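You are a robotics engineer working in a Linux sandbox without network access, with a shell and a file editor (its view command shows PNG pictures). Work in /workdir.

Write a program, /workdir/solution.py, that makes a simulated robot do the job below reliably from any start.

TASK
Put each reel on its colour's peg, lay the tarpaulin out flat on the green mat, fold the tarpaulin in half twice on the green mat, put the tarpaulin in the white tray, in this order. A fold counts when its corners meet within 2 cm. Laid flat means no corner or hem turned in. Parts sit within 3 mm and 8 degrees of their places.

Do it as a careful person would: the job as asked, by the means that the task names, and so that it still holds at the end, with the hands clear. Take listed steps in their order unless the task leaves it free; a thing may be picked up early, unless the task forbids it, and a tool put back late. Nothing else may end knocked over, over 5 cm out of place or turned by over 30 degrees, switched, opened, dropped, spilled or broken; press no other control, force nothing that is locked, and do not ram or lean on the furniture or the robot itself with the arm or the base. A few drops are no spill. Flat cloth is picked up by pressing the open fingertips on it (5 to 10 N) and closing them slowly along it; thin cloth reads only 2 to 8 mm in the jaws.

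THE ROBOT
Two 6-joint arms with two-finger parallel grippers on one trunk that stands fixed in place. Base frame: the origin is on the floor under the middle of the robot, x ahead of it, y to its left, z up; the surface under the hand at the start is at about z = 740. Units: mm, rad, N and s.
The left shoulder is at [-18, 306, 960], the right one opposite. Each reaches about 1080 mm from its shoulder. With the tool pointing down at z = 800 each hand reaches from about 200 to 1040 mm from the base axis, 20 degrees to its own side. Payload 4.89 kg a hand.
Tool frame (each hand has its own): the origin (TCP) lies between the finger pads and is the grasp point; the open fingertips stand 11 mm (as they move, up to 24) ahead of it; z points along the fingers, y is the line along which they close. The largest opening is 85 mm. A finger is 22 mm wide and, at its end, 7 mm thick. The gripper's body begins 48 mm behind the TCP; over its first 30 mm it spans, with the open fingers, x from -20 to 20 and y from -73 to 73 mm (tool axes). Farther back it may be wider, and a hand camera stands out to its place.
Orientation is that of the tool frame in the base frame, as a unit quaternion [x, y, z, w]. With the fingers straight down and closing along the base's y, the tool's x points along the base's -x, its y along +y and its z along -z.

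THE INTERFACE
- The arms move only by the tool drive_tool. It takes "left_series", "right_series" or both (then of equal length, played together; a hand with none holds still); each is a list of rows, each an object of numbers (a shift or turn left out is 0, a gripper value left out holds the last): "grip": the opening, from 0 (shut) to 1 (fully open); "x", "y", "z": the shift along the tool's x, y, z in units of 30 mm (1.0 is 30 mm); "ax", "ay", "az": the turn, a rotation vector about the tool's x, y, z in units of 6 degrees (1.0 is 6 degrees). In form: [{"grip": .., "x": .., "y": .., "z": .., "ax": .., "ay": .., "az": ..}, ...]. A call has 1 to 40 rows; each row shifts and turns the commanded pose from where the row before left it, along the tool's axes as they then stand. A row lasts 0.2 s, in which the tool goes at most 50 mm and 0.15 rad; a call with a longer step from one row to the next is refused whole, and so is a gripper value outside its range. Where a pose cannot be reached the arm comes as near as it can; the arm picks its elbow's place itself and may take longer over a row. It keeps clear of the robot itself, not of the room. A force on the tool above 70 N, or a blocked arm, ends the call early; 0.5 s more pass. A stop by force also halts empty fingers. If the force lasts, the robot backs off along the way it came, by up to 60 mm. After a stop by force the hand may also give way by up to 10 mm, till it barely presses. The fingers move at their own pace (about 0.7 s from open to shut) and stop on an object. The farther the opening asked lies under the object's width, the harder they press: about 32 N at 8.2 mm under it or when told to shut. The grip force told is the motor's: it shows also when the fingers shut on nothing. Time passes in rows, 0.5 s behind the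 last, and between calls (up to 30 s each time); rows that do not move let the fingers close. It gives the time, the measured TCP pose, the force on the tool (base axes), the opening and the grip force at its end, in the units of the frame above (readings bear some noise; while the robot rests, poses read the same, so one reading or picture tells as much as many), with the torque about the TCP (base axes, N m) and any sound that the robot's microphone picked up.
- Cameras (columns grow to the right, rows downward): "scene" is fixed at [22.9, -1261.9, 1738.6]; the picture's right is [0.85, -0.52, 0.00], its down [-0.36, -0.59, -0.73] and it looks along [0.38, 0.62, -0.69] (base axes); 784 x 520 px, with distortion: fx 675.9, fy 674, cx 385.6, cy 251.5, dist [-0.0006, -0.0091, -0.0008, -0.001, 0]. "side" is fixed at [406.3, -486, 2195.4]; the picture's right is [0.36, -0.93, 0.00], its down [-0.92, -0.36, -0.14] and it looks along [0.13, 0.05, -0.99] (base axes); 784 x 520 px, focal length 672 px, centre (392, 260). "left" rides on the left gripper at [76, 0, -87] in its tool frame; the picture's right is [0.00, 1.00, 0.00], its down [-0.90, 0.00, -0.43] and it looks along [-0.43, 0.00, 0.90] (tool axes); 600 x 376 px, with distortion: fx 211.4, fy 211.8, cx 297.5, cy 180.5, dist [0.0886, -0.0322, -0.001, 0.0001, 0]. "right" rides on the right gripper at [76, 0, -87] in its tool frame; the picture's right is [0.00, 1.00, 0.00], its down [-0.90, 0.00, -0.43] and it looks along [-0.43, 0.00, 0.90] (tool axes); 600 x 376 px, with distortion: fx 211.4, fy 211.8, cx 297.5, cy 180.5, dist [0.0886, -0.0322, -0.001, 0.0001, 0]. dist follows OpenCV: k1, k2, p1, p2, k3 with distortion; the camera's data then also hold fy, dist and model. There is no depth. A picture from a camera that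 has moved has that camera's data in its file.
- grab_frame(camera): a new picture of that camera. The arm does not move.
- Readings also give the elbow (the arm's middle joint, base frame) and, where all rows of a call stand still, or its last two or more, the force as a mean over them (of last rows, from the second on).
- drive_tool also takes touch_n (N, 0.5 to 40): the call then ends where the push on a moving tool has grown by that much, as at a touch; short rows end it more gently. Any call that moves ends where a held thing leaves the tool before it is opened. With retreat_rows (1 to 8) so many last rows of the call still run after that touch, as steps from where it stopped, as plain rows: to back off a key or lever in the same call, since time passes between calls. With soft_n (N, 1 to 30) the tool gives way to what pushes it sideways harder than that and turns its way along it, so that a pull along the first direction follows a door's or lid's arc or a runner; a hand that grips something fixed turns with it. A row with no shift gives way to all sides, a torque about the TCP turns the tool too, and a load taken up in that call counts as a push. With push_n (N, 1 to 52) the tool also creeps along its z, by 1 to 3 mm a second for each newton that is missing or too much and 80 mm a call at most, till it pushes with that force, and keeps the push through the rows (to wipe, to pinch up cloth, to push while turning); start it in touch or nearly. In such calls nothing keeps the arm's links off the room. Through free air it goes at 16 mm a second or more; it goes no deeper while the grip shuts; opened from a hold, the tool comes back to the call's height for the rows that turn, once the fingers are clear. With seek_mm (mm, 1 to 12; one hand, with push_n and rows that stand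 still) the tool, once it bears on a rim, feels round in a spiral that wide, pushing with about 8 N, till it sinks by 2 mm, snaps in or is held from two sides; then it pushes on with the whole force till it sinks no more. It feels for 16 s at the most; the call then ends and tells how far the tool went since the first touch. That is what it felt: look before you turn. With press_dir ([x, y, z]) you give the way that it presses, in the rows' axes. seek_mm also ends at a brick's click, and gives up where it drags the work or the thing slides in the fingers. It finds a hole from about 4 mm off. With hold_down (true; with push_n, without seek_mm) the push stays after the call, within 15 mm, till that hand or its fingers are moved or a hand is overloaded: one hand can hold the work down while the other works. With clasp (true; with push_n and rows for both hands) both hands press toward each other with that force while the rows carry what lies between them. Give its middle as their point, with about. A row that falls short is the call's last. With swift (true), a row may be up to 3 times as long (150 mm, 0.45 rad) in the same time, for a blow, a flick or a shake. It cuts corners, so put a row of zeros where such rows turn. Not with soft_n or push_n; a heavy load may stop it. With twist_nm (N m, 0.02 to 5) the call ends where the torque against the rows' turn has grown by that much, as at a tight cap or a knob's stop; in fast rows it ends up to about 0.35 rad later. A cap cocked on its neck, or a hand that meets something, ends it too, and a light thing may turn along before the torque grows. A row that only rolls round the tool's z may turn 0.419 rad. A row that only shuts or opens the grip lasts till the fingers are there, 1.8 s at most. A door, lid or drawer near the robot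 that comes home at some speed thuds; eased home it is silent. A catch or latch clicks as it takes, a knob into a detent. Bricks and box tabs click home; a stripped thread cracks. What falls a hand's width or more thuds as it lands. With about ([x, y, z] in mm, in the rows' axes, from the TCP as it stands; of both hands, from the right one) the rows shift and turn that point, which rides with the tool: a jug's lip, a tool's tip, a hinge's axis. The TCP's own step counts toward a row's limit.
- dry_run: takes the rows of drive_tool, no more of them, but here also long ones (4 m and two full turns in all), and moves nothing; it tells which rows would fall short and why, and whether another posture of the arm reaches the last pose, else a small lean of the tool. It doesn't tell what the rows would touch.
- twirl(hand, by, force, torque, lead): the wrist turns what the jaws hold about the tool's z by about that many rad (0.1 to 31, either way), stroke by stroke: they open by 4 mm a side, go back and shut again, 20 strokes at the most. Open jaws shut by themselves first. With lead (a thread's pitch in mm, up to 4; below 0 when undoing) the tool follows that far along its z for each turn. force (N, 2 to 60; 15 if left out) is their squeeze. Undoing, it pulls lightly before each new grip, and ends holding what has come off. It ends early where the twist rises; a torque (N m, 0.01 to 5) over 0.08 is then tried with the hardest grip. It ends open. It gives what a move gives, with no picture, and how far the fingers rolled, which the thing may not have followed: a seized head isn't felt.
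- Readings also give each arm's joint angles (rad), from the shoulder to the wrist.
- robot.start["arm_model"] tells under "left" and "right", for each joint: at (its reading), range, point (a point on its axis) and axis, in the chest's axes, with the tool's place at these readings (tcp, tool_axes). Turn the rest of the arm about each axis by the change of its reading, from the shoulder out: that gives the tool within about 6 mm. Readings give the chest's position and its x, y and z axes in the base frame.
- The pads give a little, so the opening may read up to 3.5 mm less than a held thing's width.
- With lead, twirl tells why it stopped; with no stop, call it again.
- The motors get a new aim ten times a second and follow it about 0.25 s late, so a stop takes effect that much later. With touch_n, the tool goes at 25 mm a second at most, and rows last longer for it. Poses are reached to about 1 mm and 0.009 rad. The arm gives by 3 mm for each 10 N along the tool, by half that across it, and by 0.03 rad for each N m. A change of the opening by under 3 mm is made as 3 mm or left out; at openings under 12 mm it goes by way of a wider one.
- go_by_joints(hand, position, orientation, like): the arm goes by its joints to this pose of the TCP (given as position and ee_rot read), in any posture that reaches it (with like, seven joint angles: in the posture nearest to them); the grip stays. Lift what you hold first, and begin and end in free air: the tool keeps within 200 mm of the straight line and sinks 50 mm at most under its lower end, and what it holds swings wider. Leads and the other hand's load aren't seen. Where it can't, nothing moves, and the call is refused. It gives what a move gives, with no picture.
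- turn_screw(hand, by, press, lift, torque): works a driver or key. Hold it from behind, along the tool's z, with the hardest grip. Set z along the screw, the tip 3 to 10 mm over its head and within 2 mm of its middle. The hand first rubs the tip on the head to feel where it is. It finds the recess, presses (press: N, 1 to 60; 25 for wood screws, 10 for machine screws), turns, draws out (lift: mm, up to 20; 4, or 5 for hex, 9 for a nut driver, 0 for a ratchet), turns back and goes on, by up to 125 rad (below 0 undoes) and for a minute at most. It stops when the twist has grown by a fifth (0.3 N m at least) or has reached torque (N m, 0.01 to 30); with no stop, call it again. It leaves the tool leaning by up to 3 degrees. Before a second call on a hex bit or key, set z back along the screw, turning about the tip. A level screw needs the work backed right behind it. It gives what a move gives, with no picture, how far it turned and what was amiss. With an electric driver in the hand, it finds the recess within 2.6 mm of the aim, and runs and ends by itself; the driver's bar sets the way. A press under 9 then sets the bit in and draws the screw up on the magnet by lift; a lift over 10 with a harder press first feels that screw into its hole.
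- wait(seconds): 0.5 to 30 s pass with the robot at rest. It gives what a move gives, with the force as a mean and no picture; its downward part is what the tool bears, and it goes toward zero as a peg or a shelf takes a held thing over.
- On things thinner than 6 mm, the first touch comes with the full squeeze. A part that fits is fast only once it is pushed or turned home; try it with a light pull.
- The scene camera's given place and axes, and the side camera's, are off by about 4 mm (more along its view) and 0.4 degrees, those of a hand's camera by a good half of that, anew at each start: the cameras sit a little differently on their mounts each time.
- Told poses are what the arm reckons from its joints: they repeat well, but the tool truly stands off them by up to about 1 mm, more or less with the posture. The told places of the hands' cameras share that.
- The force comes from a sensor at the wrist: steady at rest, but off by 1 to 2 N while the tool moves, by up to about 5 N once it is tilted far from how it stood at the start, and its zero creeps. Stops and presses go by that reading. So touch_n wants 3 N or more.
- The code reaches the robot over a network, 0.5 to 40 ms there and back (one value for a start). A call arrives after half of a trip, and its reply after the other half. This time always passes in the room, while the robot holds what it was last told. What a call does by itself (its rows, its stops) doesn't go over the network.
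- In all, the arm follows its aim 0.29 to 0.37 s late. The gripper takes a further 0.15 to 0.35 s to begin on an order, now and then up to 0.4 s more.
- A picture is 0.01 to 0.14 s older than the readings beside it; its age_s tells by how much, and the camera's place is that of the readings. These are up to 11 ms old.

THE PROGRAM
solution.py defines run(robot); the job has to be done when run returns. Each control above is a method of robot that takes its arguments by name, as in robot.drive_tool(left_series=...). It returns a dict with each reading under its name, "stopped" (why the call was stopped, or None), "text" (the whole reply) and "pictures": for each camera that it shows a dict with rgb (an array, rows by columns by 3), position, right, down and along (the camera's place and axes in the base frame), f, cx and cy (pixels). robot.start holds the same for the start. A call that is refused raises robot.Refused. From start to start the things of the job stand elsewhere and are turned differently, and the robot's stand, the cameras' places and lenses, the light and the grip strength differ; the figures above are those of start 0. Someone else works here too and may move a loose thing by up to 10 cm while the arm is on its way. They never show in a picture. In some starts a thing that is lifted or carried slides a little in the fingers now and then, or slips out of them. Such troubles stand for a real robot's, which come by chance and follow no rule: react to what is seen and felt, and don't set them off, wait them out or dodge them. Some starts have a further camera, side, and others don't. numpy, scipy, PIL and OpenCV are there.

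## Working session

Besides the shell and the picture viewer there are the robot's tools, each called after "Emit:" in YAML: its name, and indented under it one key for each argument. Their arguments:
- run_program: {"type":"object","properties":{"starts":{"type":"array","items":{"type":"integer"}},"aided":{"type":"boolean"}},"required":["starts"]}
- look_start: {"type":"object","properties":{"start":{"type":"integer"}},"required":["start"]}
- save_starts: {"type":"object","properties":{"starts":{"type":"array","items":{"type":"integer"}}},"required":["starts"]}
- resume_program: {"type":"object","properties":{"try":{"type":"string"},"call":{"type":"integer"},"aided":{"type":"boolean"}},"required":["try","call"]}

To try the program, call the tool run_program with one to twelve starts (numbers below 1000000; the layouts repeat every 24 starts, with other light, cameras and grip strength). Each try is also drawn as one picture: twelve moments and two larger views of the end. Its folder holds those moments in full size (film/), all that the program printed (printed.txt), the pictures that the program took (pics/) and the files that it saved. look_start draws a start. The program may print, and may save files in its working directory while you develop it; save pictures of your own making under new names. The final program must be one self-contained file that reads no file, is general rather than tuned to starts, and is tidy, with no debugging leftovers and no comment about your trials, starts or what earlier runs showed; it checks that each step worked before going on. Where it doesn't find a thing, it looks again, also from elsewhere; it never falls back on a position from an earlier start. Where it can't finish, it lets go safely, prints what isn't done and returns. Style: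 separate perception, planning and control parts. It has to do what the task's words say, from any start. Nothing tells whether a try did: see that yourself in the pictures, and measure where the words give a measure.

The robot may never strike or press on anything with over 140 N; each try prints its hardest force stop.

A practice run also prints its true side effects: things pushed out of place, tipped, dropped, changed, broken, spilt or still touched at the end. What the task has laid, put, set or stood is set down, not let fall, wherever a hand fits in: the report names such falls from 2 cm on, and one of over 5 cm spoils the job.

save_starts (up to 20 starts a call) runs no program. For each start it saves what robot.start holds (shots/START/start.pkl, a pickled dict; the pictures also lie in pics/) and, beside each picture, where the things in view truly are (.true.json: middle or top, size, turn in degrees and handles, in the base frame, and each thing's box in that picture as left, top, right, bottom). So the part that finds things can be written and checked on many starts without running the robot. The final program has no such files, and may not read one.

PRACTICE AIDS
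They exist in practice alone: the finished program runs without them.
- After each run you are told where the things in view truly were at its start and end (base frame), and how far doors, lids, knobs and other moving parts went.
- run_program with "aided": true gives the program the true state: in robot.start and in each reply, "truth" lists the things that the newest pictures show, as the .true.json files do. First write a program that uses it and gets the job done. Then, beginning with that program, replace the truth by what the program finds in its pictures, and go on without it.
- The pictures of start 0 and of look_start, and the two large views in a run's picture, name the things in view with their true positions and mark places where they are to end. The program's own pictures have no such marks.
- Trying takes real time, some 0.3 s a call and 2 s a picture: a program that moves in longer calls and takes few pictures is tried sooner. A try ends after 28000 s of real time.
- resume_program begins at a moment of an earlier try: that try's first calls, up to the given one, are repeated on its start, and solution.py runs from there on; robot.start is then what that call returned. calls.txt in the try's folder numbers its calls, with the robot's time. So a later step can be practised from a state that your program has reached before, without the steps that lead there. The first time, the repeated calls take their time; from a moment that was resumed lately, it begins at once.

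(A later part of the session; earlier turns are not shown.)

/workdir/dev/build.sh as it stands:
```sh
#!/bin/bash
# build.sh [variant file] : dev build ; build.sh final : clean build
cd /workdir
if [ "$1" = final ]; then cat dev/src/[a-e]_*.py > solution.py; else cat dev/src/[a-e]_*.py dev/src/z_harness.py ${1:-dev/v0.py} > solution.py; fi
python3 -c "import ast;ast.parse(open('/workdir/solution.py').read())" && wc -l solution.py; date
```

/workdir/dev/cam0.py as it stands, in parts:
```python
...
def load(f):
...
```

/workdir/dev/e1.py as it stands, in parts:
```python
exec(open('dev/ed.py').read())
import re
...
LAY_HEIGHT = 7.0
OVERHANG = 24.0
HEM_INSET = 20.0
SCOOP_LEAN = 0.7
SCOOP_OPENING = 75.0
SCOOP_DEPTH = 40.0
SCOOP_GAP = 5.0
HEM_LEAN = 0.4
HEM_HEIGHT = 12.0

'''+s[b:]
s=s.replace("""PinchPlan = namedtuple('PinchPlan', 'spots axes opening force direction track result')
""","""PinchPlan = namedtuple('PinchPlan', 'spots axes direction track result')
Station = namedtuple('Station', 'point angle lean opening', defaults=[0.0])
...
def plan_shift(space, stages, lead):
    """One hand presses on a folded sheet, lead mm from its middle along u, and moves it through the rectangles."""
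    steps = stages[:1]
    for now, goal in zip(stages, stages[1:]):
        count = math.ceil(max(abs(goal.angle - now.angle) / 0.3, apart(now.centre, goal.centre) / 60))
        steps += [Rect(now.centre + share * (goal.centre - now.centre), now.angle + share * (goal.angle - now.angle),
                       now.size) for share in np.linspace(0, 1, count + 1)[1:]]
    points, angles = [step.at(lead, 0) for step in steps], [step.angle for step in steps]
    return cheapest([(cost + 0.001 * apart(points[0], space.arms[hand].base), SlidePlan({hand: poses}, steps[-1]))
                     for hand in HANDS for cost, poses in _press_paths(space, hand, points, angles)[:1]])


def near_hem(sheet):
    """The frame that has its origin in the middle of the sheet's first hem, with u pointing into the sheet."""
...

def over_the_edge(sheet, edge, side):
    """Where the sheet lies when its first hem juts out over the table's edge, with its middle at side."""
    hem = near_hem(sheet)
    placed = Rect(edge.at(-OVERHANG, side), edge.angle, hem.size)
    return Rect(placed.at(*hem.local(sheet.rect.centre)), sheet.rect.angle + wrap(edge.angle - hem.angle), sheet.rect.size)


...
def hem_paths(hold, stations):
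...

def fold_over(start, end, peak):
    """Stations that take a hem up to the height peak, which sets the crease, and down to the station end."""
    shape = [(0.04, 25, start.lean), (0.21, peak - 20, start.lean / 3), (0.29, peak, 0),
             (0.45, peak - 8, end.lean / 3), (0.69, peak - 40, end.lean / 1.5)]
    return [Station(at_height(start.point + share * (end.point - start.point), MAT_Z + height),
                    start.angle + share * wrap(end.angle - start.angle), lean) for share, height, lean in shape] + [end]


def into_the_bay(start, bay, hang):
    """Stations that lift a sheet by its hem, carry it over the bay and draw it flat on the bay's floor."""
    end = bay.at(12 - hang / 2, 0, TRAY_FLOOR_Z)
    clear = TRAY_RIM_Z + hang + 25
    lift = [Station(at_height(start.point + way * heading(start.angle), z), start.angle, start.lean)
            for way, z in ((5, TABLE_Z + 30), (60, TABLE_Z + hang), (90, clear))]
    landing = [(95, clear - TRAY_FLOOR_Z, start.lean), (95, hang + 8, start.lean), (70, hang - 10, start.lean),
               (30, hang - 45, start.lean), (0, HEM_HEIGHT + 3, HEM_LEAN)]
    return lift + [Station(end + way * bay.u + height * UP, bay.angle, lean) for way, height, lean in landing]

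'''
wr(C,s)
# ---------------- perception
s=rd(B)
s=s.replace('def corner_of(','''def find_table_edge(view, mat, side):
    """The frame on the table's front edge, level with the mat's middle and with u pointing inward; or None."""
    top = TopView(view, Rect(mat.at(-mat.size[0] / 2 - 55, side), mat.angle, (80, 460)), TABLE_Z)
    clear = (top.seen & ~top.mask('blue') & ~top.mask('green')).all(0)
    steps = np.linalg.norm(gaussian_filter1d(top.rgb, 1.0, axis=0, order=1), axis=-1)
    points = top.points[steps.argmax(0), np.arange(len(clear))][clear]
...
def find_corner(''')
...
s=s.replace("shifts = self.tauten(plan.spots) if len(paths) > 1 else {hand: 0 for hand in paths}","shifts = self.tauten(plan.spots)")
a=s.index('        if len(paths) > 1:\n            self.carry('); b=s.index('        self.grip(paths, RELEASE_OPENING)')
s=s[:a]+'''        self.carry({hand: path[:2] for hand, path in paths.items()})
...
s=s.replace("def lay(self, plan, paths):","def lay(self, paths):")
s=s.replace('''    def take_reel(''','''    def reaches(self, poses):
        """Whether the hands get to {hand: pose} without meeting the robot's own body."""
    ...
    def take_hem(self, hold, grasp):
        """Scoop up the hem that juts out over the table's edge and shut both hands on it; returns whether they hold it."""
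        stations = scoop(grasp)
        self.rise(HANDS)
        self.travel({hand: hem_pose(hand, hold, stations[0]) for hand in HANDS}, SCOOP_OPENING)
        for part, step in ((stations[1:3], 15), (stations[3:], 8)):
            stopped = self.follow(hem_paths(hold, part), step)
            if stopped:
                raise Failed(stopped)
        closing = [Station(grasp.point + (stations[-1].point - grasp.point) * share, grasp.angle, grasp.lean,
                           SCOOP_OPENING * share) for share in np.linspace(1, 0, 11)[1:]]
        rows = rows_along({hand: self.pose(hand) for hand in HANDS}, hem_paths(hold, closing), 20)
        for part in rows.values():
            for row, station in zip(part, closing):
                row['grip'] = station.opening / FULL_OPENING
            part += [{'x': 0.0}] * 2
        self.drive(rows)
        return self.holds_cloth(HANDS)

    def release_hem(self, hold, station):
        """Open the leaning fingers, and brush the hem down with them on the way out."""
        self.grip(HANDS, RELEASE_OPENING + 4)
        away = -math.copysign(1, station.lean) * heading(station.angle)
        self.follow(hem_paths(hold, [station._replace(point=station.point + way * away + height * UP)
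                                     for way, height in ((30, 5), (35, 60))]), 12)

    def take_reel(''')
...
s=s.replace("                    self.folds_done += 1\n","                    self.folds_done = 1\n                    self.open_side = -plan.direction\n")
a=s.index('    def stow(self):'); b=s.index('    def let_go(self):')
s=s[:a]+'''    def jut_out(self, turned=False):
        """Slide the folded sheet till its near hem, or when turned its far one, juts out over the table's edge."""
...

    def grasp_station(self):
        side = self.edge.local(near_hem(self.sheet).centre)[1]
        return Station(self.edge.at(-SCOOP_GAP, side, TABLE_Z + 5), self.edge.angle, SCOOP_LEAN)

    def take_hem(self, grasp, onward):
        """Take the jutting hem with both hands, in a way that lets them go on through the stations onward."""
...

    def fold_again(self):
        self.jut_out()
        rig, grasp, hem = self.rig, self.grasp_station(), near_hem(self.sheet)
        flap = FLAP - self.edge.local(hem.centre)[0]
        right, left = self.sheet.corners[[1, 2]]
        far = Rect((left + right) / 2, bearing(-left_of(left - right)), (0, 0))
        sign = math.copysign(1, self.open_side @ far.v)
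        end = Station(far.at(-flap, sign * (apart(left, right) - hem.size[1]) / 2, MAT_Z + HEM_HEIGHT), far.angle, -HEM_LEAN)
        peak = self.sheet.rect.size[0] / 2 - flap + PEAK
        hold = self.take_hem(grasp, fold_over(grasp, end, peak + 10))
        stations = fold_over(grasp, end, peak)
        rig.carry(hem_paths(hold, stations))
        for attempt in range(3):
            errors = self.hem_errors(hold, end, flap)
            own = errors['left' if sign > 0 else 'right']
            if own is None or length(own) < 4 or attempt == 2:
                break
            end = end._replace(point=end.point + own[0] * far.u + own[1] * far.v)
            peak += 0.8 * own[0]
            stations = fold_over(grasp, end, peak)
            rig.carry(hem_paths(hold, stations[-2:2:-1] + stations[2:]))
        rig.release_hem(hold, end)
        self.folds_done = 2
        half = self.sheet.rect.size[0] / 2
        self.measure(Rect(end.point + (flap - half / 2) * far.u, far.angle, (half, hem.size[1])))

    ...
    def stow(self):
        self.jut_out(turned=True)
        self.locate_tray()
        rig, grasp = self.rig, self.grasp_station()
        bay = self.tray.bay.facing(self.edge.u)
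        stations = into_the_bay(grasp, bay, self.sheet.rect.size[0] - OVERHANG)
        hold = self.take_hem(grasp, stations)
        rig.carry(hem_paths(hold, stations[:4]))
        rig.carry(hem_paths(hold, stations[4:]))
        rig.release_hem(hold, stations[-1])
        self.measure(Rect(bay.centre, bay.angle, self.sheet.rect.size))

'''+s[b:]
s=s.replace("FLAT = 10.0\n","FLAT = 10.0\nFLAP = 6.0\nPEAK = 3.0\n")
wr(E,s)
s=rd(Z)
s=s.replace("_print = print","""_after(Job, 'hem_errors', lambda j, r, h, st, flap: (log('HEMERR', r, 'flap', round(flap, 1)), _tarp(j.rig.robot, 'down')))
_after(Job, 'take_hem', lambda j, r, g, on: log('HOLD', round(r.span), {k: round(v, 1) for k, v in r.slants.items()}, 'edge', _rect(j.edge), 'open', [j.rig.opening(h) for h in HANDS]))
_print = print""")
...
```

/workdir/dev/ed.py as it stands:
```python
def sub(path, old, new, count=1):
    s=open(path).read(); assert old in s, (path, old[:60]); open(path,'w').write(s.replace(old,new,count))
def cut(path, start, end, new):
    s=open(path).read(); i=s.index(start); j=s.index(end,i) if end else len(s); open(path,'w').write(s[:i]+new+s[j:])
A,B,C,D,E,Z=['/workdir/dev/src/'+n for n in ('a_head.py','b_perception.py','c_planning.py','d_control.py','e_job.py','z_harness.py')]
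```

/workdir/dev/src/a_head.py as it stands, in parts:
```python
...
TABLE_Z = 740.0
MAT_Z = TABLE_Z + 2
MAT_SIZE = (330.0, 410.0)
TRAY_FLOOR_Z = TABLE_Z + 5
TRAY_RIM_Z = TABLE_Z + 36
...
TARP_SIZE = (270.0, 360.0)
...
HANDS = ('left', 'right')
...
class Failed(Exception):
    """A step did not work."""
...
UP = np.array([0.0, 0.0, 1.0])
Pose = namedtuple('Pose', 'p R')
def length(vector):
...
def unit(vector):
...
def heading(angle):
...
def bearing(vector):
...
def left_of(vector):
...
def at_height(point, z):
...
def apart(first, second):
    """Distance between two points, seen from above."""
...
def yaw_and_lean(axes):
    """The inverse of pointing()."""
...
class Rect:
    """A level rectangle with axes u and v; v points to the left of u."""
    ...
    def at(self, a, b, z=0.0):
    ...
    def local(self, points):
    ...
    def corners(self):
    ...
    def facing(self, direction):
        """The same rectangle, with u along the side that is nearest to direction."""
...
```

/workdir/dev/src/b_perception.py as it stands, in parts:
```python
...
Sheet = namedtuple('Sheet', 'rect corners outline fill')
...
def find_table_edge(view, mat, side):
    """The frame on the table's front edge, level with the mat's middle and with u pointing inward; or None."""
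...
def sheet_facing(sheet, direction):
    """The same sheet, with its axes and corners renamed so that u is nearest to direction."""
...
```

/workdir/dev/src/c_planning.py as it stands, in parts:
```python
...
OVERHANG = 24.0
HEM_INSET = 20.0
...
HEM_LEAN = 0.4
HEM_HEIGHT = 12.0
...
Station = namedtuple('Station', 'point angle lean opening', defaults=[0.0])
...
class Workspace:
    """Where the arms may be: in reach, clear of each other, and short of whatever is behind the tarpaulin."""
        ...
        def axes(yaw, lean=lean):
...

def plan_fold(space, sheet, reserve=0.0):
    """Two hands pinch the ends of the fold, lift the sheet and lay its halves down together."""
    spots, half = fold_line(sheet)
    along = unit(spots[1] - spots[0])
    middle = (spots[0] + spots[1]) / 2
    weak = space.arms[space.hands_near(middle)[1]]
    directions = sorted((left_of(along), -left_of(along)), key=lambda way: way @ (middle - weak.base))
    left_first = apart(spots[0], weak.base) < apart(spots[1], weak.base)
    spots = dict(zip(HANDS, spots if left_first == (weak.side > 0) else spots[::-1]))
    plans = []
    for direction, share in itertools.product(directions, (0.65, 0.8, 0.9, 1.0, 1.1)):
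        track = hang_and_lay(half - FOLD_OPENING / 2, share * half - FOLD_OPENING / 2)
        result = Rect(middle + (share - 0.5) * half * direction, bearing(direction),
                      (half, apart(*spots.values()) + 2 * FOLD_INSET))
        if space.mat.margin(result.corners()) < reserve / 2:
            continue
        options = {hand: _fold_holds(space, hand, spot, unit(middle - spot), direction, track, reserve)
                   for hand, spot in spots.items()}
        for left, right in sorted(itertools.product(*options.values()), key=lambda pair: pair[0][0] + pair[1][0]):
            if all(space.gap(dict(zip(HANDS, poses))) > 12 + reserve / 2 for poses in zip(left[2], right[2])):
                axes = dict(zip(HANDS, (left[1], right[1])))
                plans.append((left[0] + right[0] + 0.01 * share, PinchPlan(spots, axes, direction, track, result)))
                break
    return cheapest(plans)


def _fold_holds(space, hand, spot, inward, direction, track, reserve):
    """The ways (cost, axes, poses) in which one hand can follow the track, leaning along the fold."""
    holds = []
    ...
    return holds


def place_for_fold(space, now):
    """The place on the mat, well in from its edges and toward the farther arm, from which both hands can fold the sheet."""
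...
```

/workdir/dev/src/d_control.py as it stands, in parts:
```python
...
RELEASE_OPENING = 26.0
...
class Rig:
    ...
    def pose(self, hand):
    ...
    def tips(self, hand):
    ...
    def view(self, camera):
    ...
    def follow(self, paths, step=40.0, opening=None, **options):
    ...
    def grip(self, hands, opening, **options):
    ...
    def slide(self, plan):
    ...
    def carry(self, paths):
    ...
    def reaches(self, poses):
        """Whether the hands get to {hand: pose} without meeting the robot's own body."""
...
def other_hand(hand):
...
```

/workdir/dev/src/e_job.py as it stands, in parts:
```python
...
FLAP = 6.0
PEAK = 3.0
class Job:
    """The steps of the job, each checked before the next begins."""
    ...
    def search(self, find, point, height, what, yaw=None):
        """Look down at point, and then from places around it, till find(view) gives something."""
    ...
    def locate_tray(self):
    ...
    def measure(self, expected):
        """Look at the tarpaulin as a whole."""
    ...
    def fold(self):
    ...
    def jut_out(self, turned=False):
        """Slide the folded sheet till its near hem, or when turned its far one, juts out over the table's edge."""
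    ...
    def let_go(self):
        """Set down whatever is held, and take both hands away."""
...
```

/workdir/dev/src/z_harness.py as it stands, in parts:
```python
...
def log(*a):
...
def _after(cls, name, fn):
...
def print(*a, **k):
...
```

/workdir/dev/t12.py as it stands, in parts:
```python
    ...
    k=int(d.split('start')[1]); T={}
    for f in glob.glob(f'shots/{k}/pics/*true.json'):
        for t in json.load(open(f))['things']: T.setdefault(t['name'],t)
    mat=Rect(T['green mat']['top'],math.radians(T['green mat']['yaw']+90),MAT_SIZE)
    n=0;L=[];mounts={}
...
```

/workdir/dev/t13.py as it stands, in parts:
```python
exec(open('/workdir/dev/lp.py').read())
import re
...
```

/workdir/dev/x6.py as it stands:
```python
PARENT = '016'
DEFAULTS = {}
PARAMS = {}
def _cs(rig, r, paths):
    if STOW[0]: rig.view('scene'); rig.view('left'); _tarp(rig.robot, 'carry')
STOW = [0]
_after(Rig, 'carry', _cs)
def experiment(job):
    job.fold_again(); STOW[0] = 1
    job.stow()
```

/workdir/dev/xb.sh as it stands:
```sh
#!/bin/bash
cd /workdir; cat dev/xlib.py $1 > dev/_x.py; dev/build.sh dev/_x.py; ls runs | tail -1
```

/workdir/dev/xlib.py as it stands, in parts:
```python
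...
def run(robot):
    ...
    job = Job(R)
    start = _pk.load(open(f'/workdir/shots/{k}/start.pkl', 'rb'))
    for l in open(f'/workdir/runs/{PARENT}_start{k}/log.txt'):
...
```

View /workdir/dev/o.jpg

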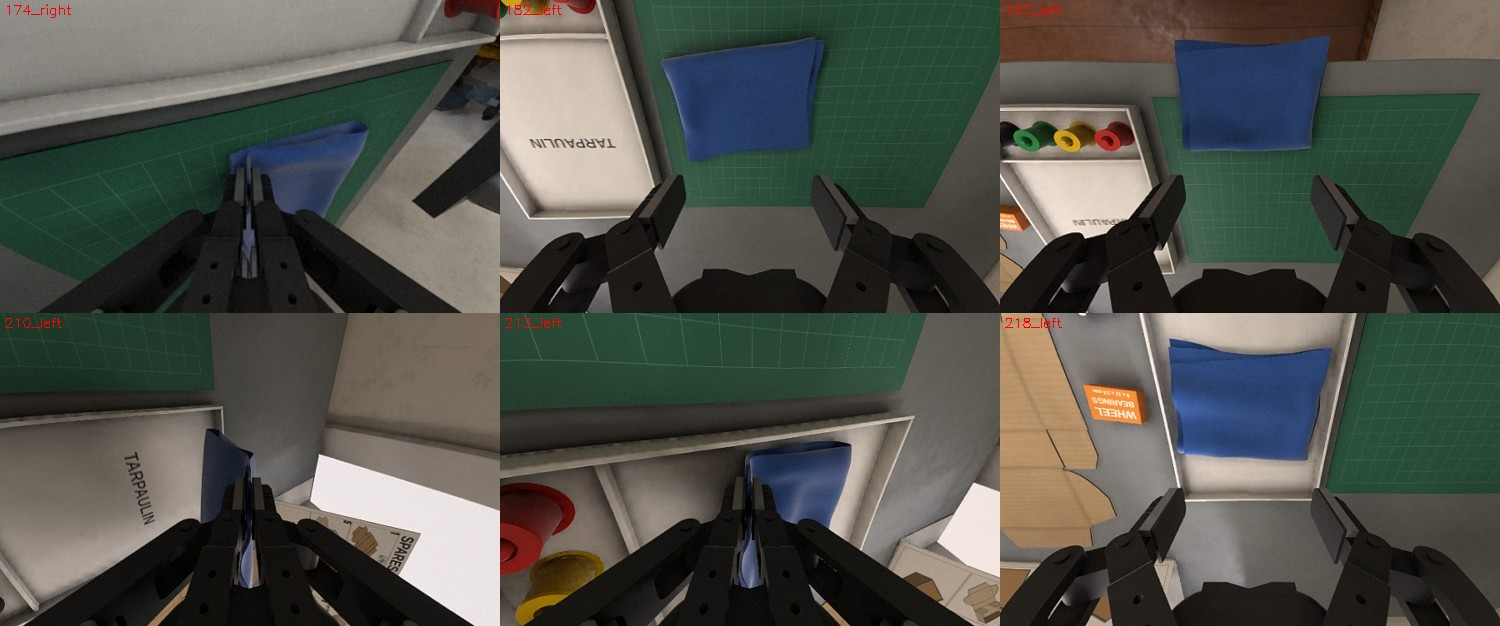

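```bash
cd /workdir; grep -h 'TARP f1' runs/01[56]_*/log.txt | cut -c1-200 | head -24; for f in runs/016_*; do echo -n "$f "; grep PINCH $f/log.txt | head -1 | grep -o "dir .*"; done; cat > dev/t14.py <<'EOF'
exec(open('/workdir/dev/lp.py').read())
src=open('/workdir/dev/src/c_planning.py').read()
a=src.index('def plan_fold('); b=src.index('def _fold_holds(')
import time
for shares in ((0.3,0.4,0.5,0.65),):
  exec(src[a:b].replace('itertools.product(directions, (0.65, 0.8, 0.9, 1.0, 1.1))',f'itertools.product(directions[1:], {shares})'))
  for k in (0,1,2,4,5,6,8,9,10,11,13):
    T={}
    for f in glob.glob(f'shots/{k}/pics/*true.json'):
        for t in json.load(open(f))['things']: T.setdefault(t['name'],t)
    mat=Rect(T['green mat']['top'],math.radians(T['green mat']['yaw']+90),MAT_SIZE)
    s=pickle.load(open(f'shots/{k}/start.pkl','rb')); space=Workspace(s,mat,mat.at(0,312))
    t=time.time(); pl=place_for_fold(space,Rect(mat.at(0,312),mat.angle+math.pi/2,TARP_SIZE))
    if pl is None: print(k,mat.centre,None); continue
    p=plan_fold(space,Sheet(pl,pl.corners(),pl.corners(),1.0))
    print(k,mat.centre,mat.local(pl.centre).round(),mat.local(p.result.centre).round(),{h:(mat.local(p.spots[h]).round(),(yaw_and_lean(p.axes[h])[1][:2]).round(2)) for h in HANDS},round(time.time()-t,1))
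EOF
python3 dev/t14.py
```

```text
TARP f1 [[893, 252, 743], [883, 252, 744], [617, 235, 746], [625, 234, 743]] top 756.0 open 0.52 {'01': [10, 0, -1], '23': [-8, 1, 3]} MAX 10.0
TARP f1 [[869, 256, 743], [857, 255, 744], [650, 244, 746], [652, 242, 743]] top 774.0 open 0.44 {'01': [12, 1, -1], '23': [-2, 2, 3]} MAX 12.1
TARP f1 [[892, 256, 743], [880, 255, 744], [618, 240, 746], [626, 240, 743]] top 757.0 open 0.51 {'01': [12, 1, -1], '23': [-8, 0, 3]} MAX 12.1
TARP f1 [[862, 253, 743], [849, 251, 745], [649, 242, 746], [655, 242, 743]] top 777.0 open 0.41 {'01': [13, 2, -2], '23': [-6, 0, 3]} MAX 13.3
TARP f1 [[891, 254, 743], [878, 252, 745], [621, 240, 746], [627, 241, 743]] top 754.0 open 0.52 {'01': [13, 2, -2], '23': [-6, -1, 3]} MAX 13.3
TARP f1 [[829, 281, 743], [813, 279, 745], [543, 282, 746], [560, 290, 743]] top 765.0 open 0.53 {'01': [16, 2, -2], '23': [-17, -8, 3]} MAX 19.0
TARP f1 [[836, 284, 743], [820, 281, 745], [551, 271, 746], [568, 280, 743]] top 765.0 open 0.53 {'01': [16, 3, -2], '23': [-17, -9, 3]} MAX 19.5
TARP f1 [[816, 276, 743], [795, 282, 743], [569, 269, 746], [576, 273, 743]] top 773.0 open 0.47 {'01': [21, -6, 0], '23': [-7, -4, 3]} MAX 21.8
TARP f1 [[831, 276, 743], [810, 282, 743], [555, 268, 746], [563, 273, 743]] top 766.0 open 0.51 {'01': [21, -6, 0], '23': [-8, -5, 3]} MAX 21.8
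TARP f1 [[807, 266, 743], [783, 274, 743], [589, 266, 746], [592, 264, 743]] top 782.0 open 0.4 {'01': [24, -8, 0], '23': [-3, 2, 3]} MAX 25.3
TARP f1 [[833, 267, 743], [811, 273, 743], [557, 267, 746], [564, 264, 743]] top 767.0 open 0.51 {'01': [22, -6, 0], '23': [-7, 3, 3]} MAX 22.8
TARP f1 [[814, 257, 743], [786, 269, 743], [591, 278, 746], [597, 272, 743]] top 781.0 open 0.42 {'01': [28, -12, 0], '23': [-6, 6, 3]} MAX 30.5
TARP f1 [[840, 253, 743], [812, 266, 743], [566, 279, 746], [573, 273, 743]] top 766.0 open 0.51 {'01': [28, -13, 0], '23': [-7, 6, 3]} MAX 30.9
TARP f1 [[812, 255, 743], [784, 268, 743], [596, 278, 746], [600, 269, 743]] top 782.0 open 0.41 {'01': [28, -13, 0], '23': [-4, 9, 3]} MAX 30.9
TARP f1 [[840, 253, 743], [812, 265, 743], [567, 281, 746], [572, 270, 743]] top 766.0 open 0.52 {'01': [28, -12, 0], '23': [-5, 11, 3]} MAX 30.5
TARP f1 [[819, 260, 743], [789, 270, 743], [589, 275, 746], [591, 265, 743]] top 781.0 open 0.44 {'01': [30, -10, 0], '23': [-2, 10, 3]} MAX 31.6
TARP f1 [[840, 258, 743], [810, 269, 743], [567, 276, 746], [571, 266, 743]] top 767.0 open 0.51 {'01': [30, -11, 0], '23': [-4, 10, 3]} MAX 32.0
TARP f1 [[812, 266, 743], [780, 271, 743], [589, 269, 746], [590, 258, 743]] top 782.0 open 0.44 {'01': [32, -5, 0], '23': [-1, 11, 3]} MAX 32.4
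TARP f1 [[835, 266, 743], [804, 271, 743], [565, 267, 746], [566, 257, 743]] top 768.0 open 0.51 {'01': [31, -5, 0], '23': [-1, 10, 3]} MAX 31.4
TARP f1 [[806, 268, 743], [777, 268, 743], [590, 265, 745], [585, 253, 743]] top 782.0 open 0.43 {'01': [29, 0, 0], '23': [5, 12, 2]} MAX 29.0
TARP f1 [[833, 267, 743], [806, 269, 743], [561, 263, 746], [564, 252, 743]] top 767.0 open 0.51 {'01': [27, -2, 0], '23': [-3, 11, 3]} MAX 27.1
TARP f1 [[836, 276, 743], [809, 279, 744], [561, 274, 746], [565, 263, 743]] top 766.0 open 0.51 {'01': [27, -3, -1], '23': [-4, 11, 3]} MAX 27.2
TARP f1 [[835, 277, 743], [812, 279, 743], [557, 272, 746], [565, 264, 743]] top 759.0 open 0.52 {'01': [23, -2, 0], '23': [-8, 8, 3]} MAX 23.1
TARP f1 [[811, 266, 743], [784, 271, 743], [571, 260, 746], [577, 253, 743]] top 776.0 open 0.43 {'01': [27, -5, 0], '23': [-6, 7, 3]} MAX 27.5
runs/016_start0 dir 45.8 [-93.7 115.6]
runs/016_start1 dir -89.0 [-120.4   95. ]
runs/016_start10 dir -88.5 [-120.9   89.8]
runs/016_start11 dir -89.3 [-75.9 134.4]
runs/016_start14 dir -91.2 [-120.9   89.9]
runs/016_start18 dir -88.7 [-120.9   95.8]
runs/016_start22 dir -90.1 [-120.5   95.2]
runs/016_start23 dir -88.6 [-75.8 133.6]
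runs/016_start3 dir -88.3 [-58.  157.7]
runs/016_start4 dir -90.6 [-40.  176.5]
runs/016_start7 dir -87.3 [-119.9   94. ]
runs/016_start8 dir -88.3 [-120.3   88.8]
0 [ 636. -438.    0.] [-12.   0.] [-12.  36.] {'left': (array([-135.,    0.]), array([ 0.11, -0.11])), 'right': (array([111.,  -0.]), array([0., 0.]))} 0.1
1 [760. 190.   0.] [-12.   0.] [-12. -36.] {'left': (array([111.,   0.]), array([0.15, 0.  ])), 'right': (array([-135.,    0.]), array([0.3, 0. ]))} 0.1
2 [710. 240.   0.] [-12.   0.] [-12. -36.] {'left': (array([111.,   0.]), array([0., 0.])), 'right': (array([-135.,    0.]), array([0.4, 0. ]))} 0.1
4 [710. 290.   0.] None
5 [660. 290.   0.] None
6 [760. 240.   0.] None
8 [560. 140.   0.] [0. 0.] [  0. -36.] {'left': (array([123.,   0.]), array([0., 0.])), 'right': (array([-123.,    0.]), array([0., 0.]))} 0.1
9 [710. 140.   0.] [-12.   0.] [-12. -36.] {'left': (array([111.,   0.]), array([0.05, 0.  ])), 'right': (array([-135.,    0.]), array([0., 0.]))} 0.1
10 [710. 190.   0.] [-12.   0.] [-12. -36.] {'left': (array([111.,   0.]), array([0., 0.])), 'right': (array([-135.,    0.]), array([0.15, 0.  ]))} 0.1
11 [810. 240.   0.] None
13 [660. 190.   0.] [-12.   0.] [-12. -36.] {'left': (array([111.,   0.]), array([0., 0.])), 'right': (array([-135.,    0.]), array([0., 0.]))} 0.1
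```

```bash
cd /workdir; cat > dev/e2.py <<'EOF'
exec(open('dev/ed.py').read())
cut(D,'    def release_hem(','    def take_reel(','')
cut(D,'        self.grip(paths, RELEASE_OPENING)','    def reaches(','''        self.let_slip(RELEASE_OPENING)

    def let_slip(self, opening):
        """Open the leaning fingers a little and draw them back, so that the cloth's end sinks flat."""
        self.grip(HANDS, opening)
        poses = {hand: self.pose(hand) for hand in HANDS}
        self.follow({hand: [Pose(pose.p - 70 * pose.R[:, 2], pose.R)] for hand, pose in poses.items()}, 12)

''')
sub(E,'rig.release_hem(hold, end)','rig.let_slip(HEM_RELEASE)')
sub(E,'rig.release_hem(hold, stations[-1])','rig.let_slip(HEM_RELEASE - 4)')
sub(E,'PEAK = 3.0','PEAK = 6.0\nHEM_RELEASE = 20.0\nTURN = True')
cut(C,'def into_the_bay(',None,'''def into_the_bay(start, bay, hang):
    """Stations that lift a sheet by its hem, carry it over the bay and draw it flat on the bay's floor."""
    end = bay.at(-25, 0, TRAY_FLOOR_Z)
    clear = TRAY_RIM_Z + hang + 25
    lift = [Station(at_height(start.point + way * heading(start.angle), z), start.angle, start.lean)
            for way, z in ((5, TABLE_Z + 30), (60, TABLE_Z + hang), (90, clear))]
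    landing = [(85, clear - TRAY_FLOOR_Z), (85, hang + 5), (62, hang - 15), (25, hang - 55), (0, HEM_HEIGHT + 3)]
    return lift + [Station(end + way * bay.u + height * UP, bay.angle, start.lean) for way, height in landing]


def plan_half_turn(space, now):
    """One hand turns the folded sheet end for end, at the nearest place where it stays on the mat."""
    room = np.maximum(space.mat.size - length(now.size), 0) / 2
    centre = space.mat.at(*np.clip(space.mat.local(now.centre), -room, room))
    plans = (plan_shift(space, [now, Rect(centre, now.angle, now.size), Rect(centre, now.angle + half, now.size)], 0.0)
             for half in (math.pi, -math.pi))
    return next(filter(None, plans), None)

''')
sub(C,"apart(now.centre, goal.centre) / 60))","apart(now.centre, goal.centre) / 60, 1))")
cut(E,'    def jut_out(','    def grasp_station(','''    def jut_out(self):
        """Slide the folded sheet till its near hem juts out over the table's edge."""
        mat = self.space.mat
        self.sheet = sheet_facing(self.sheet, mat.u)
        room = (mat.size[1] - self.sheet.rect.size[1]) / 2 - 18
        side = np.clip(mat.local(40 * left_of(heading(0)))[1], -room, room)
        if self.edge is None:
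            self.edge = self.search(lambda view: find_table_edge(view, mat, side), mat.at(-mat.size[0] / 2, side), 300,
                                    "the table's edge")
        for _ in range(5):
            depths, along = self.edge.local(self.sheet.corners[[0, 3]]).T
            if np.all(abs(depths + OVERHANG) < 4.5) and abs(along.mean() - side) < 15:
                return
            now = self.sheet.rect
            self.slide(plan_shift(self.space, [now, over_the_edge(self.sheet, self.edge, side)],
                                  min(0.0, 70 - now.size[0] / 2)))
        raise Failed("its hem does not come to lie along the table's edge")

''')
sub(E,"        self.jut_out(turned=True)\n","        self.slide(plan_half_turn(self.space, self.sheet.rect))\n        self.jut_out()\n")
sub(E,"    def fold_again(self):\n","    def fold_again(self):\n        if TURN:\n            self.slide(plan_half_turn(self.space, self.sheet.rect))\n            self.open_side = -self.open_side\n")
EOF
python3 dev/e2.py; dev/xb.sh dev/x6.py; cat > dev/lg.sh <<'EOF'
#!/bin/bash
for d in /workdir/runs/$1*; do grep -v -E '^  #|^PRESS|^  dry every|^SLIDE' $d/log.txt | sed -e 's/np.float64//g; s/array//g; s/ exp \[\[[^]]*\][^]]*\]\]//' | cut -c1-${2:-230}; grep STOP $d/log.txt | cut -c1-300; done
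EOF
chmod +x dev/lg.sh
```

```text
1781 solution.py
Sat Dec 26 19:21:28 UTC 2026
023_start4
```

Emit:
resume_program:
  try: "016_start4"
  call: 121
  aided: true

```text
start 4: the program ran to its end; ended at 331 s after 66 calls; force stops 0; side effects: none; picture: runs/024_start4/film.png
truly, at the start (base frame, mm): red strap reel middle [800.0, 205.0, 755.0], turned 14.0 degrees; yellow strap reel middle [726.0, 212.0, 755.0], turned -153.0 degrees; green strap reel middle [841.0, 105.0, 755.0], turned 78.0 degrees; black strap reel middle [631.0, 281.0, 755.0], turned 128.0 degrees; tarpaulin middle [714.0, 602.0, 741.0], its own corners [[901.0, 741.0, 738.0], [541.0, 741.0, 739.0], [532.0, 471.0, 744.0], [893.0, 472.0, 743.0]], 100% lying open; green mat top [710.0, 290.0, 742.0], turned -90.0 degrees; white tray top [753.0, -45.0, 745.0], turned -90.0 degrees; white tray middle [715.0, -45.0, 758.0], turned -90.0 degrees; spare servo middle [632.0, -205.0, 750.0], turned -82.0 degrees; bearing packet middle [740.0, -205.0, 749.0], turned -96.0 degrees; spares box left front ear middle [625.0, -287.0, 741.0], turned to -0.0 degrees (shut 90.0, open 0.0); spares box left side middle [714.0, -287.0, 741.0], turned to -0.0 degrees (shut 90.0, open 0.0); spares box left back ear middle [802.0, -287.0, 741.0], turned to 0.0 degrees (shut 90.0, open 0.0); spares box front wall middle [625.0, -400.0, 741.0], turned to -0.0 degrees (shut 90.0, open 0.0); spares box wall top middle [595.0, -400.0, 741.0], turned to -0.0 degrees (shut 90.0, open 0.0); spares box inner wall middle [566.0, -400.0, 741.0], turned to -0.0 degrees (shut 90.0, open 0.0)
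truly, at the end (base frame, mm): red strap reel middle [590.0, 29.0, 758.0], turned 15.0 degrees; yellow strap reel middle [590.0, -20.0, 758.0], turned 162.0 degrees; green strap reel middle [590.0, -69.0, 758.0], turned 74.0 degrees; black strap reel middle [590.0, -118.0, 758.0], turned 126.0 degrees; tarpaulin middle [772.0, -43.0, 752.0], its own corners [[704.0, 36.0, 751.0], [709.0, 30.0, 750.0], [697.0, 38.0, 749.0], [708.0, 36.0, 746.0]], 26% lying open; green mat top [710.0, 290.0, 742.0], turned -90.0 degrees; white tray top [753.0, -45.0, 745.0], turned -90.0 degrees; white tray middle [715.0, -45.0, 758.0], turned -90.0 degrees; bearing packet middle [740.0, -205.0, 749.0], turned -96.0 degrees; spare servo middle [632.0, -205.0, 750.0], turned -82.0 degrees; spares box left back ear middle [802.0, -287.0, 741.0], turned to 0.0 degrees (shut 90.0, open 0.0); spares box left side middle [714.0, -287.0, 741.0], turned to -0.0 degrees (shut 90.0, open 0.0); spares box left lid wing middle [892.0, -297.0, 741.0], turned to 0.0 degrees (shut 90.0, open 0.0); spares box left front ear middle [625.0, -287.0, 741.0], turned to -0.0 degrees (shut 90.0, open 0.0); spares box inner wall middle [566.0, -400.0, 741.0], turned to -0.0 degrees (shut 90.0, open 0.0); spares box wall top middle [595.0, -400.0, 741.0], turned to -0.0 degrees (shut 90.0, open 0.0)
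truly, parts that move: spares box left front ear turns from 90 (shut) to 0 (open) degrees: -0 at the start, -0 to -0 on the way, -0 at the end; spares box left side turns from 90 (shut) to 0 (open) degrees: -0 at the start, -0 to -0 on the way, -0 at the end; spares box left back ear turns from 90 (shut) to 0 (open) degrees: 0 at the start, 0 to 0 on the way, 0 at the end; spares box front wall turns from 90 (shut) to 0 (open) degrees: -0 at the start, -0 to -0 on the way, -0 at the end; spares box wall top turns from 90 (shut) to 0 (open) degrees: -0 at the start, -0 to -0 on the way, -0 at the end; spares box inner wall turns from 90 (shut) to 0 (open) degrees: -0 at the start, -0 to -0 on the way, -0 at the end; spares box left lid wing turns from 90 (shut) to 0 (open) degrees: 0 at the start, 0 to 0 on the way, 0 at the end; spares box back wall turns from 90 (shut) to 0 (open) degrees: -0 at the start, -0 to -0 on the way, -0 at the end
```

```bash
cd /workdir; dev/lg.sh 024
```

```text
LAYOUT 4 {} 19:21:47
SHEET 1 [[706.9 247.4] 83.6 [180.6 275.1]] [[832, 146], [856, 325], [585, 348], [555, 170]] fill 0.980
TARP f1 [[555, 171, 743], [566, 173, 745], [833, 146, 745], [825, 150, 743]] top 758.0 open 0.52 {'01': [-11, -2, -2], '23': [8, -4, 2]} MAX 11.4
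SHEET 1 [[615.9 203.2] 3.3 [273.1 177.9]] [[480, 105], [755, 123], [749, 305], [479, 279]] fill 0.991
TARP f1 [[480, 102, 735], [488, 106, 740], [756, 124, 745], [748, 127, 743]] top 758.0 open 0.52 {'01': [-8, -4, -5], '23': [8, -3, 2]} MAX 10.2
HOLD 134 {'left': (-0.0), 'right': (0.4)} edge [[499.2 289.1] 0.3 [0. 0.]] open [2.6, 2.3]
HEMERR {'left': ([14.2,  2.9]), 'right': ([-4.8,  4.4])} flap 25.9
TARP down [[737, 122, 773], [734, 125, 764], [751, 120, 749], [743, 123, 743]] top 773.0 open 0.26 {'01': [3, -3, 9], '02': [-14, 2, 24], '03': [-6, -1, 30], '12': [-17, 5, 15], '13': [-9, 2, 21], '23': [8, -3, 6]} MAX 30.6
HEMERR {'left': ([25.6, -0.7]), 'right': ([2.9, 0.5])} flap 25.9
TARP down [[733, 126, 773], [730, 129, 764], [755, 121, 749], [747, 124, 743]] top 773.0 open 0.28 {'01': [3, -3, 9], '02': [-22, 5, 24], '03': [-14, 2, 30], '12': [-25, 8, 15], '13': [-17, 5, 21], '23': [8, -3, 6]} MAX 33.2
SHEET 2 [[692.9 209.8] -2.7 [137.7 183.8]] [[621, 115], [754, 121], [769, 294], [627, 309]] fill 1.009
TARP f2 [[749, 123, 748], [746, 129, 747], [756, 120, 746], [748, 123, 743]] top 763.0 open 0.27 {'01': [3, -6, 1], '02': [-7, 3, 2], '03': [1, 0, 5], '12': [-10, 9, 1], '13': [-2, 6, 4], '23': [8, -3, 3]} MAX 13.5
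SHEET 2 [[693.3 206.9] 174.5 [139.4 180.7]] [[768, 294], [636, 300], [612, 128], [758, 106]] fill 1.038
TARP f2 [[641, 298, 748], [645, 292, 747], [636, 302, 746], [644, 299, 743]] top 762.0 open 0.28 {'01': [-4, 6, 1], '02': [5, -4, 2], '03': [-3, -1, 5], '12': [9, -10, 1], '13': [1, -7, 4], '23': [-8, 3, 3]} MAX 13.5
SHEET 2 [[548.8 197.1] 2.3 [139.9 178.9]] [[480, 111], [625, 104], [613, 295], [477, 277]] fill 1.031
TARP f2 [[482, 278, 744], [486, 273, 743], [476, 281, 739], [486, 279, 736]] top 761.0 open 0.28 {'01': [-4, 5, 1], '02': [6, -3, 5], '03': [-4, -1, 8], '12': [10, -8, 4], '13': [0, -6, 7], '23': [-10, 2, 3]} MAX 13.4
HOLD 126 {'left': (-0.0), 'right': (0.1)} edge [[499.2 289.1] 0.3 [0. 0.]] open [5.0, 2.3]
TARP carry [[803, 38, 928], [806, 33, 922], [799, 41, 929], [806, 39, 919]] top 931.0 open 0.11 {'01': [-3, 5, 6], '02': [4, -3, -1], '03': [-3, -1, 9], '12': [7, -8, -7], '13': [0, -6, 3], '23': [-7, 2, 10]} MAX 12.7
TARP carry [[717, 37, 776], [720, 32, 771], [714, 39, 777], [721, 38, 768]] top 777.0 open 0.24 {'01': [-3, 5, 5], '02': [3, -2, -1], '03': [-4, -1, 8], '12': [6, -7, -6], '13': [-1, -6, 3], '23': [-7, 1, 9]} MAX 11.4
SHEET 2 [[768.9 -42.7] 7.2 [140.2 183.4]] [[702, -141], [859, -127], [818, 60], [697, 37]] fill 0.990
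TARP f2 [[704, 36, 751], [709, 30, 750], [697, 38, 749], [708, 36, 746]] top 767.0 open 0.26 {'01': [-5, 6, 1], '02': [7, -2, 2], '03': [-4, 0, 5], '12': [12, -8, 1], '13': [1, -6, 4], '23': [-11, 2, 3]} MAX 14.5
END 19:29:03 330.9
```

```bash
cd /workdir; dev/mont.py 024 3 500 -9 -8 -7 -5 -3 -1
```

```text
(no output)
```

View /workdir/dev/o.jpg

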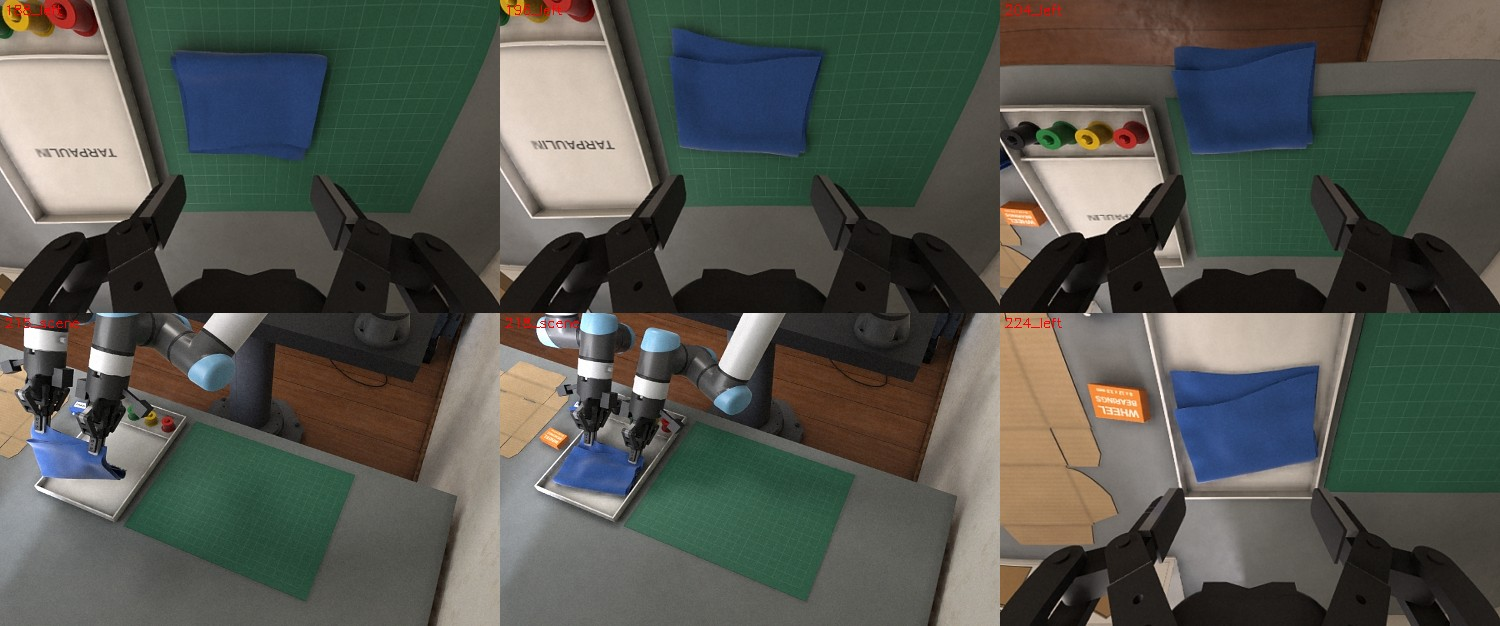

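```bash
cd /workdir; cat > dev/e3.py <<'EOF'
exec(open('dev/ed.py').read())
sub(C,'SCOOP_OPENING = 75.0\n','')
for p in (C,D):
    s=open(p).read().replace('SCOOP_OPENING','FULL_OPENING'); open(p,'w').write(s)
sub(C,'OVERHANG = 24.0\n','OVERHANGS = (24.0, 29.0)\n')
sub(C,'HEM_HEIGHT = 12.0\n','HEM_HEIGHT = 12.0\nPEAK = 6.0\nROW_SHARE = 0.33\nOWN_SHARE = 0.7\n')
sub(C,'def over_the_edge(sheet, edge, side):','def over_the_edge(sheet, edge, side, overhang):')
sub(C,'edge.at(-OVERHANG, side)','edge.at(-overhang, side)')
sub(C,'def fold_over(','''def landing_places(sheet, open_hand):
    """Where the near corners, {hand: place}, are to fall in the second fold.

    A skewed sheet cannot meet at both sides, so the misfit is shared out, sparing the side with the loose corners.
    """
    near, far = sheet.corners[[3, 0]], sheet.corners[[2, 1]]
    axis, square = unit((far - near).sum(0)), -left_of(unit(near[0] - near[1] + far[0] - far[1]))
    normal = unit(axis + ROW_SHARE * (square - axis))
    places = near + 2 * np.outer((sheet.rect.centre - near) @ normal, normal)
    places += OWN_SHARE * ((far - places)[HANDS.index(open_hand)] @ normal) * normal
    return dict(zip(HANDS, places))


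def fold_over(''')
sub(C,'def into_the_bay(start, bay, hang):','def into_the_bay(start, sheet, bay):')
sub(C,'''    end = bay.at(-25, 0, TRAY_FLOOR_Z)
''','''    depths, sides = Rect(start.point, start.angle, (0, 0)).local(sheet.corners).T
    hang = depths.max()
    end = bay.at(-25, -(sides.min() + sides.max()) / 2, TRAY_FLOOR_Z)
''')
sub(E,'PEAK = 6.0\n','')
sub(E,'def jut_out(self):','def jut_out(self, overhang):')
sub(E,'depths + OVERHANG','depths + overhang'); sub(E,'self.edge, side)]','self.edge, side, overhang)]')
cut(E,'        self.jut_out()\n        rig, grasp, hem','    def let_go(','''        self.jut_out(OVERHANGS[0])
        rig, grasp, hem = self.rig, self.grasp_station(), near_hem(self.sheet)
        hand = 'left' if self.open_side @ hem.v > 0 else 'right'
        flap = FLAP - self.edge.local(hem.centre)[0]
        places = landing_places(self.sheet, hand)
        far = Rect((places['left'] + places['right']) / 2, bearing(-left_of(places['left'] - places['right'])), (0, 0))
        wanted = far.local(self.sheet.corners[2 if hand == 'left' else 1]) - far.local(places[hand])
        end = Station(far.at(-flap, 0, MAT_Z + HEM_HEIGHT), far.angle, -HEM_LEAN)
        peak = apart(far.centre, hem.centre) / 2 - flap + PEAK
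        hold = self.take_hem(grasp, fold_over(grasp, end, peak + 10))
        rig.carry(hem_paths(hold, fold_over(grasp, end, peak)))
        for tolerance in (3.5, 4.5, 5.5):
            offset = self.corner_offset(hand, end, flap)
            if offset is None or np.all(abs(offset - wanted) < tolerance):
                break
            ahead, aside = offset - wanted
            end = end._replace(point=end.point + ahead * far.u + aside * far.v)
            peak += 0.6 * ahead
            stations = fold_over(grasp, end, peak)
            rig.carry(hem_paths(hold, stations[-2:2:-1] + stations[2:]))
        rig.let_slip(HEM_RELEASE)
        self.folds_done = 2
        half = self.sheet.rect.size[0] / 2
        self.measure(Rect(end.point + (flap - half / 2) * far.u, far.angle, (half, hem.size[1])))

    def corner_offset(self, hand, station, flap):
        """How far the lower corner lies from where the held one will fall, in the station's axes; None if unseen."""
        frame, side = Rect(station.point, station.angle, (0, 0)), 1 if hand == 'left' else -1
        landing = at_height(self.rig.tips(hand) + flap * frame.u + side * HEM_INSET * frame.v, MAT_Z + 2)
        corner = find_corner(self.rig.view(hand), landing, unit(frame.u + side * frame.v))
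        return None if corner is None else frame.local(corner) - frame.local(landing)

    def stow(self):
        self.slide(plan_half_turn(self.space, self.sheet.rect))
        self.jut_out(OVERHANGS[1])
        self.locate_tray()
        rig, grasp = self.rig, self.grasp_station()
        bay = self.tray.bay.facing(self.edge.u)
        stations = into_the_bay(grasp, self.sheet, bay)
        hold = self.take_hem(grasp, stations)
        rig.carry(hem_paths(hold, stations[:4]))
        rig.carry(hem_paths(hold, stations[4:]))
        rig.let_slip(HEM_RELEASE - 4)
        self.measure(Rect(bay.centre, bay.angle, self.sheet.rect.size))

''')
cut(Z,"_after(Job, 'hem_errors'","_after(Job, 'take_hem'","""_co = Job.corner_offset
def _co2(j, hand, st, flap):
    r = _co(j, hand, st, flap); log('OFFS', hand, r, 'other', _co(j, other_hand(hand), st, flap), 'flap', round(flap, 1)); return r
Job.corner_offset = _co2
_after(Job, 'jut_out', lambda j, r, o: log('WANT', {h: [(j.sheet.corners[2 if g == 'left' else 1] - p)[:2] for g, p in landing_places(j.sheet, h).items()] for h in HANDS}) if j.folds_done == 1 else 0)
""")
EOF
python3 dev/e3.py; sed -i 's/^_after(Rig, .carry., _cs)//' dev/x6.py; dev/xb.sh dev/x6.py
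```

```text
1799 solution.py
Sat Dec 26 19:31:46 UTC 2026
024_start4
```

Emit:
resume_program:
  try: "016_start4"
  call: 121
  aided: true

```text
start 4: the program ran to its end; ended at 336 s after 83 calls; force stops 0; side effects: tarp on the floor; picture: runs/025_start4/film.png
truly, at the start (base frame, mm): red strap reel middle [800.0, 205.0, 755.0], turned 14.0 degrees; yellow strap reel middle [726.0, 212.0, 755.0], turned -153.0 degrees; green strap reel middle [841.0, 105.0, 755.0], turned 78.0 degrees; black strap reel middle [631.0, 281.0, 755.0], turned 128.0 degrees; tarpaulin middle [714.0, 602.0, 741.0], its own corners [[901.0, 741.0, 738.0], [541.0, 741.0, 739.0], [532.0, 471.0, 744.0], [893.0, 472.0, 743.0]], 100% lying open; green mat top [710.0, 290.0, 742.0], turned -90.0 degrees; white tray top [753.0, -45.0, 745.0], turned -90.0 degrees; white tray middle [715.0, -45.0, 758.0], turned -90.0 degrees; spare servo middle [632.0, -205.0, 750.0], turned -82.0 degrees; bearing packet middle [740.0, -205.0, 749.0], turned -96.0 degrees; spares box left front ear middle [625.0, -287.0, 741.0], turned to -0.0 degrees (shut 90.0, open 0.0); spares box left side middle [714.0, -287.0, 741.0], turned to -0.0 degrees (shut 90.0, open 0.0); spares box left back ear middle [802.0, -287.0, 741.0], turned to 0.0 degrees (shut 90.0, open 0.0); spares box front wall middle [625.0, -400.0, 741.0], turned to -0.0 degrees (shut 90.0, open 0.0); spares box wall top middle [595.0, -400.0, 741.0], turned to -0.0 degrees (shut 90.0, open 0.0); spares box inner wall middle [566.0, -400.0, 741.0], turned to -0.0 degrees (shut 90.0, open 0.0)
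truly, at the end (base frame, mm): red strap reel middle [590.0, 29.0, 758.0], turned 15.0 degrees; yellow strap reel middle [590.0, -20.0, 758.0], turned 162.0 degrees; green strap reel middle [590.0, -69.0, 758.0], turned 74.0 degrees; black strap reel middle [590.0, -118.0, 758.0], turned 126.0 degrees; tarpaulin middle [531.0, 192.0, 14.0], its own corners [[479.0, 184.0, 1.0], [479.0, 173.0, 1.0], [521.0, 173.0, 2.0], [539.0, 229.0, 1.0]], 22% lying open; green mat top [710.0, 290.0, 742.0], turned -90.0 degrees; white tray top [753.0, -45.0, 745.0], turned -90.0 degrees; spare servo middle [632.0, -205.0, 750.0], turned -82.0 degrees; spares box left front ear middle [625.0, -287.0, 741.0], turned to -0.0 degrees (shut 90.0, open 0.0); white tray middle [715.0, -45.0, 758.0], turned -90.0 degrees; spares box inner wall middle [566.0, -400.0, 741.0], turned to -0.0 degrees (shut 90.0, open 0.0); spares box wall top middle [595.0, -400.0, 741.0], turned to -0.0 degrees (shut 90.0, open 0.0); spares box front wall middle [625.0, -400.0, 741.0], turned to -0.0 degrees (shut 90.0, open 0.0)
truly, parts that move: spares box left front ear turns from 90 (shut) to 0 (open) degrees: -0 at the start, -0 to -0 on the way, -0 at the end; spares box left side turns from 90 (shut) to 0 (open) degrees: -0 at the start, -0 to -0 on the way, -0 at the end; spares box left back ear turns from 90 (shut) to 0 (open) degrees: 0 at the start, 0 to 0 on the way, 0 at the end; spares box front wall turns from 90 (shut) to 0 (open) degrees: -0 at the start, -0 to -0 on the way, -0 at the end; spares box wall top turns from 90 (shut) to 0 (open) degrees: -0 at the start, -0 to -0 on the way, -0 at the end; spares box inner wall turns from 90 (shut) to 0 (open) degrees: -0 at the start, -0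 to -0 on the way, -0 at the end; spares box left lid wing turns from 90 (shut) to 0 (open) degrees: 0 at the start, 0 to 0 on the way, 0 at the end
CRASH
```

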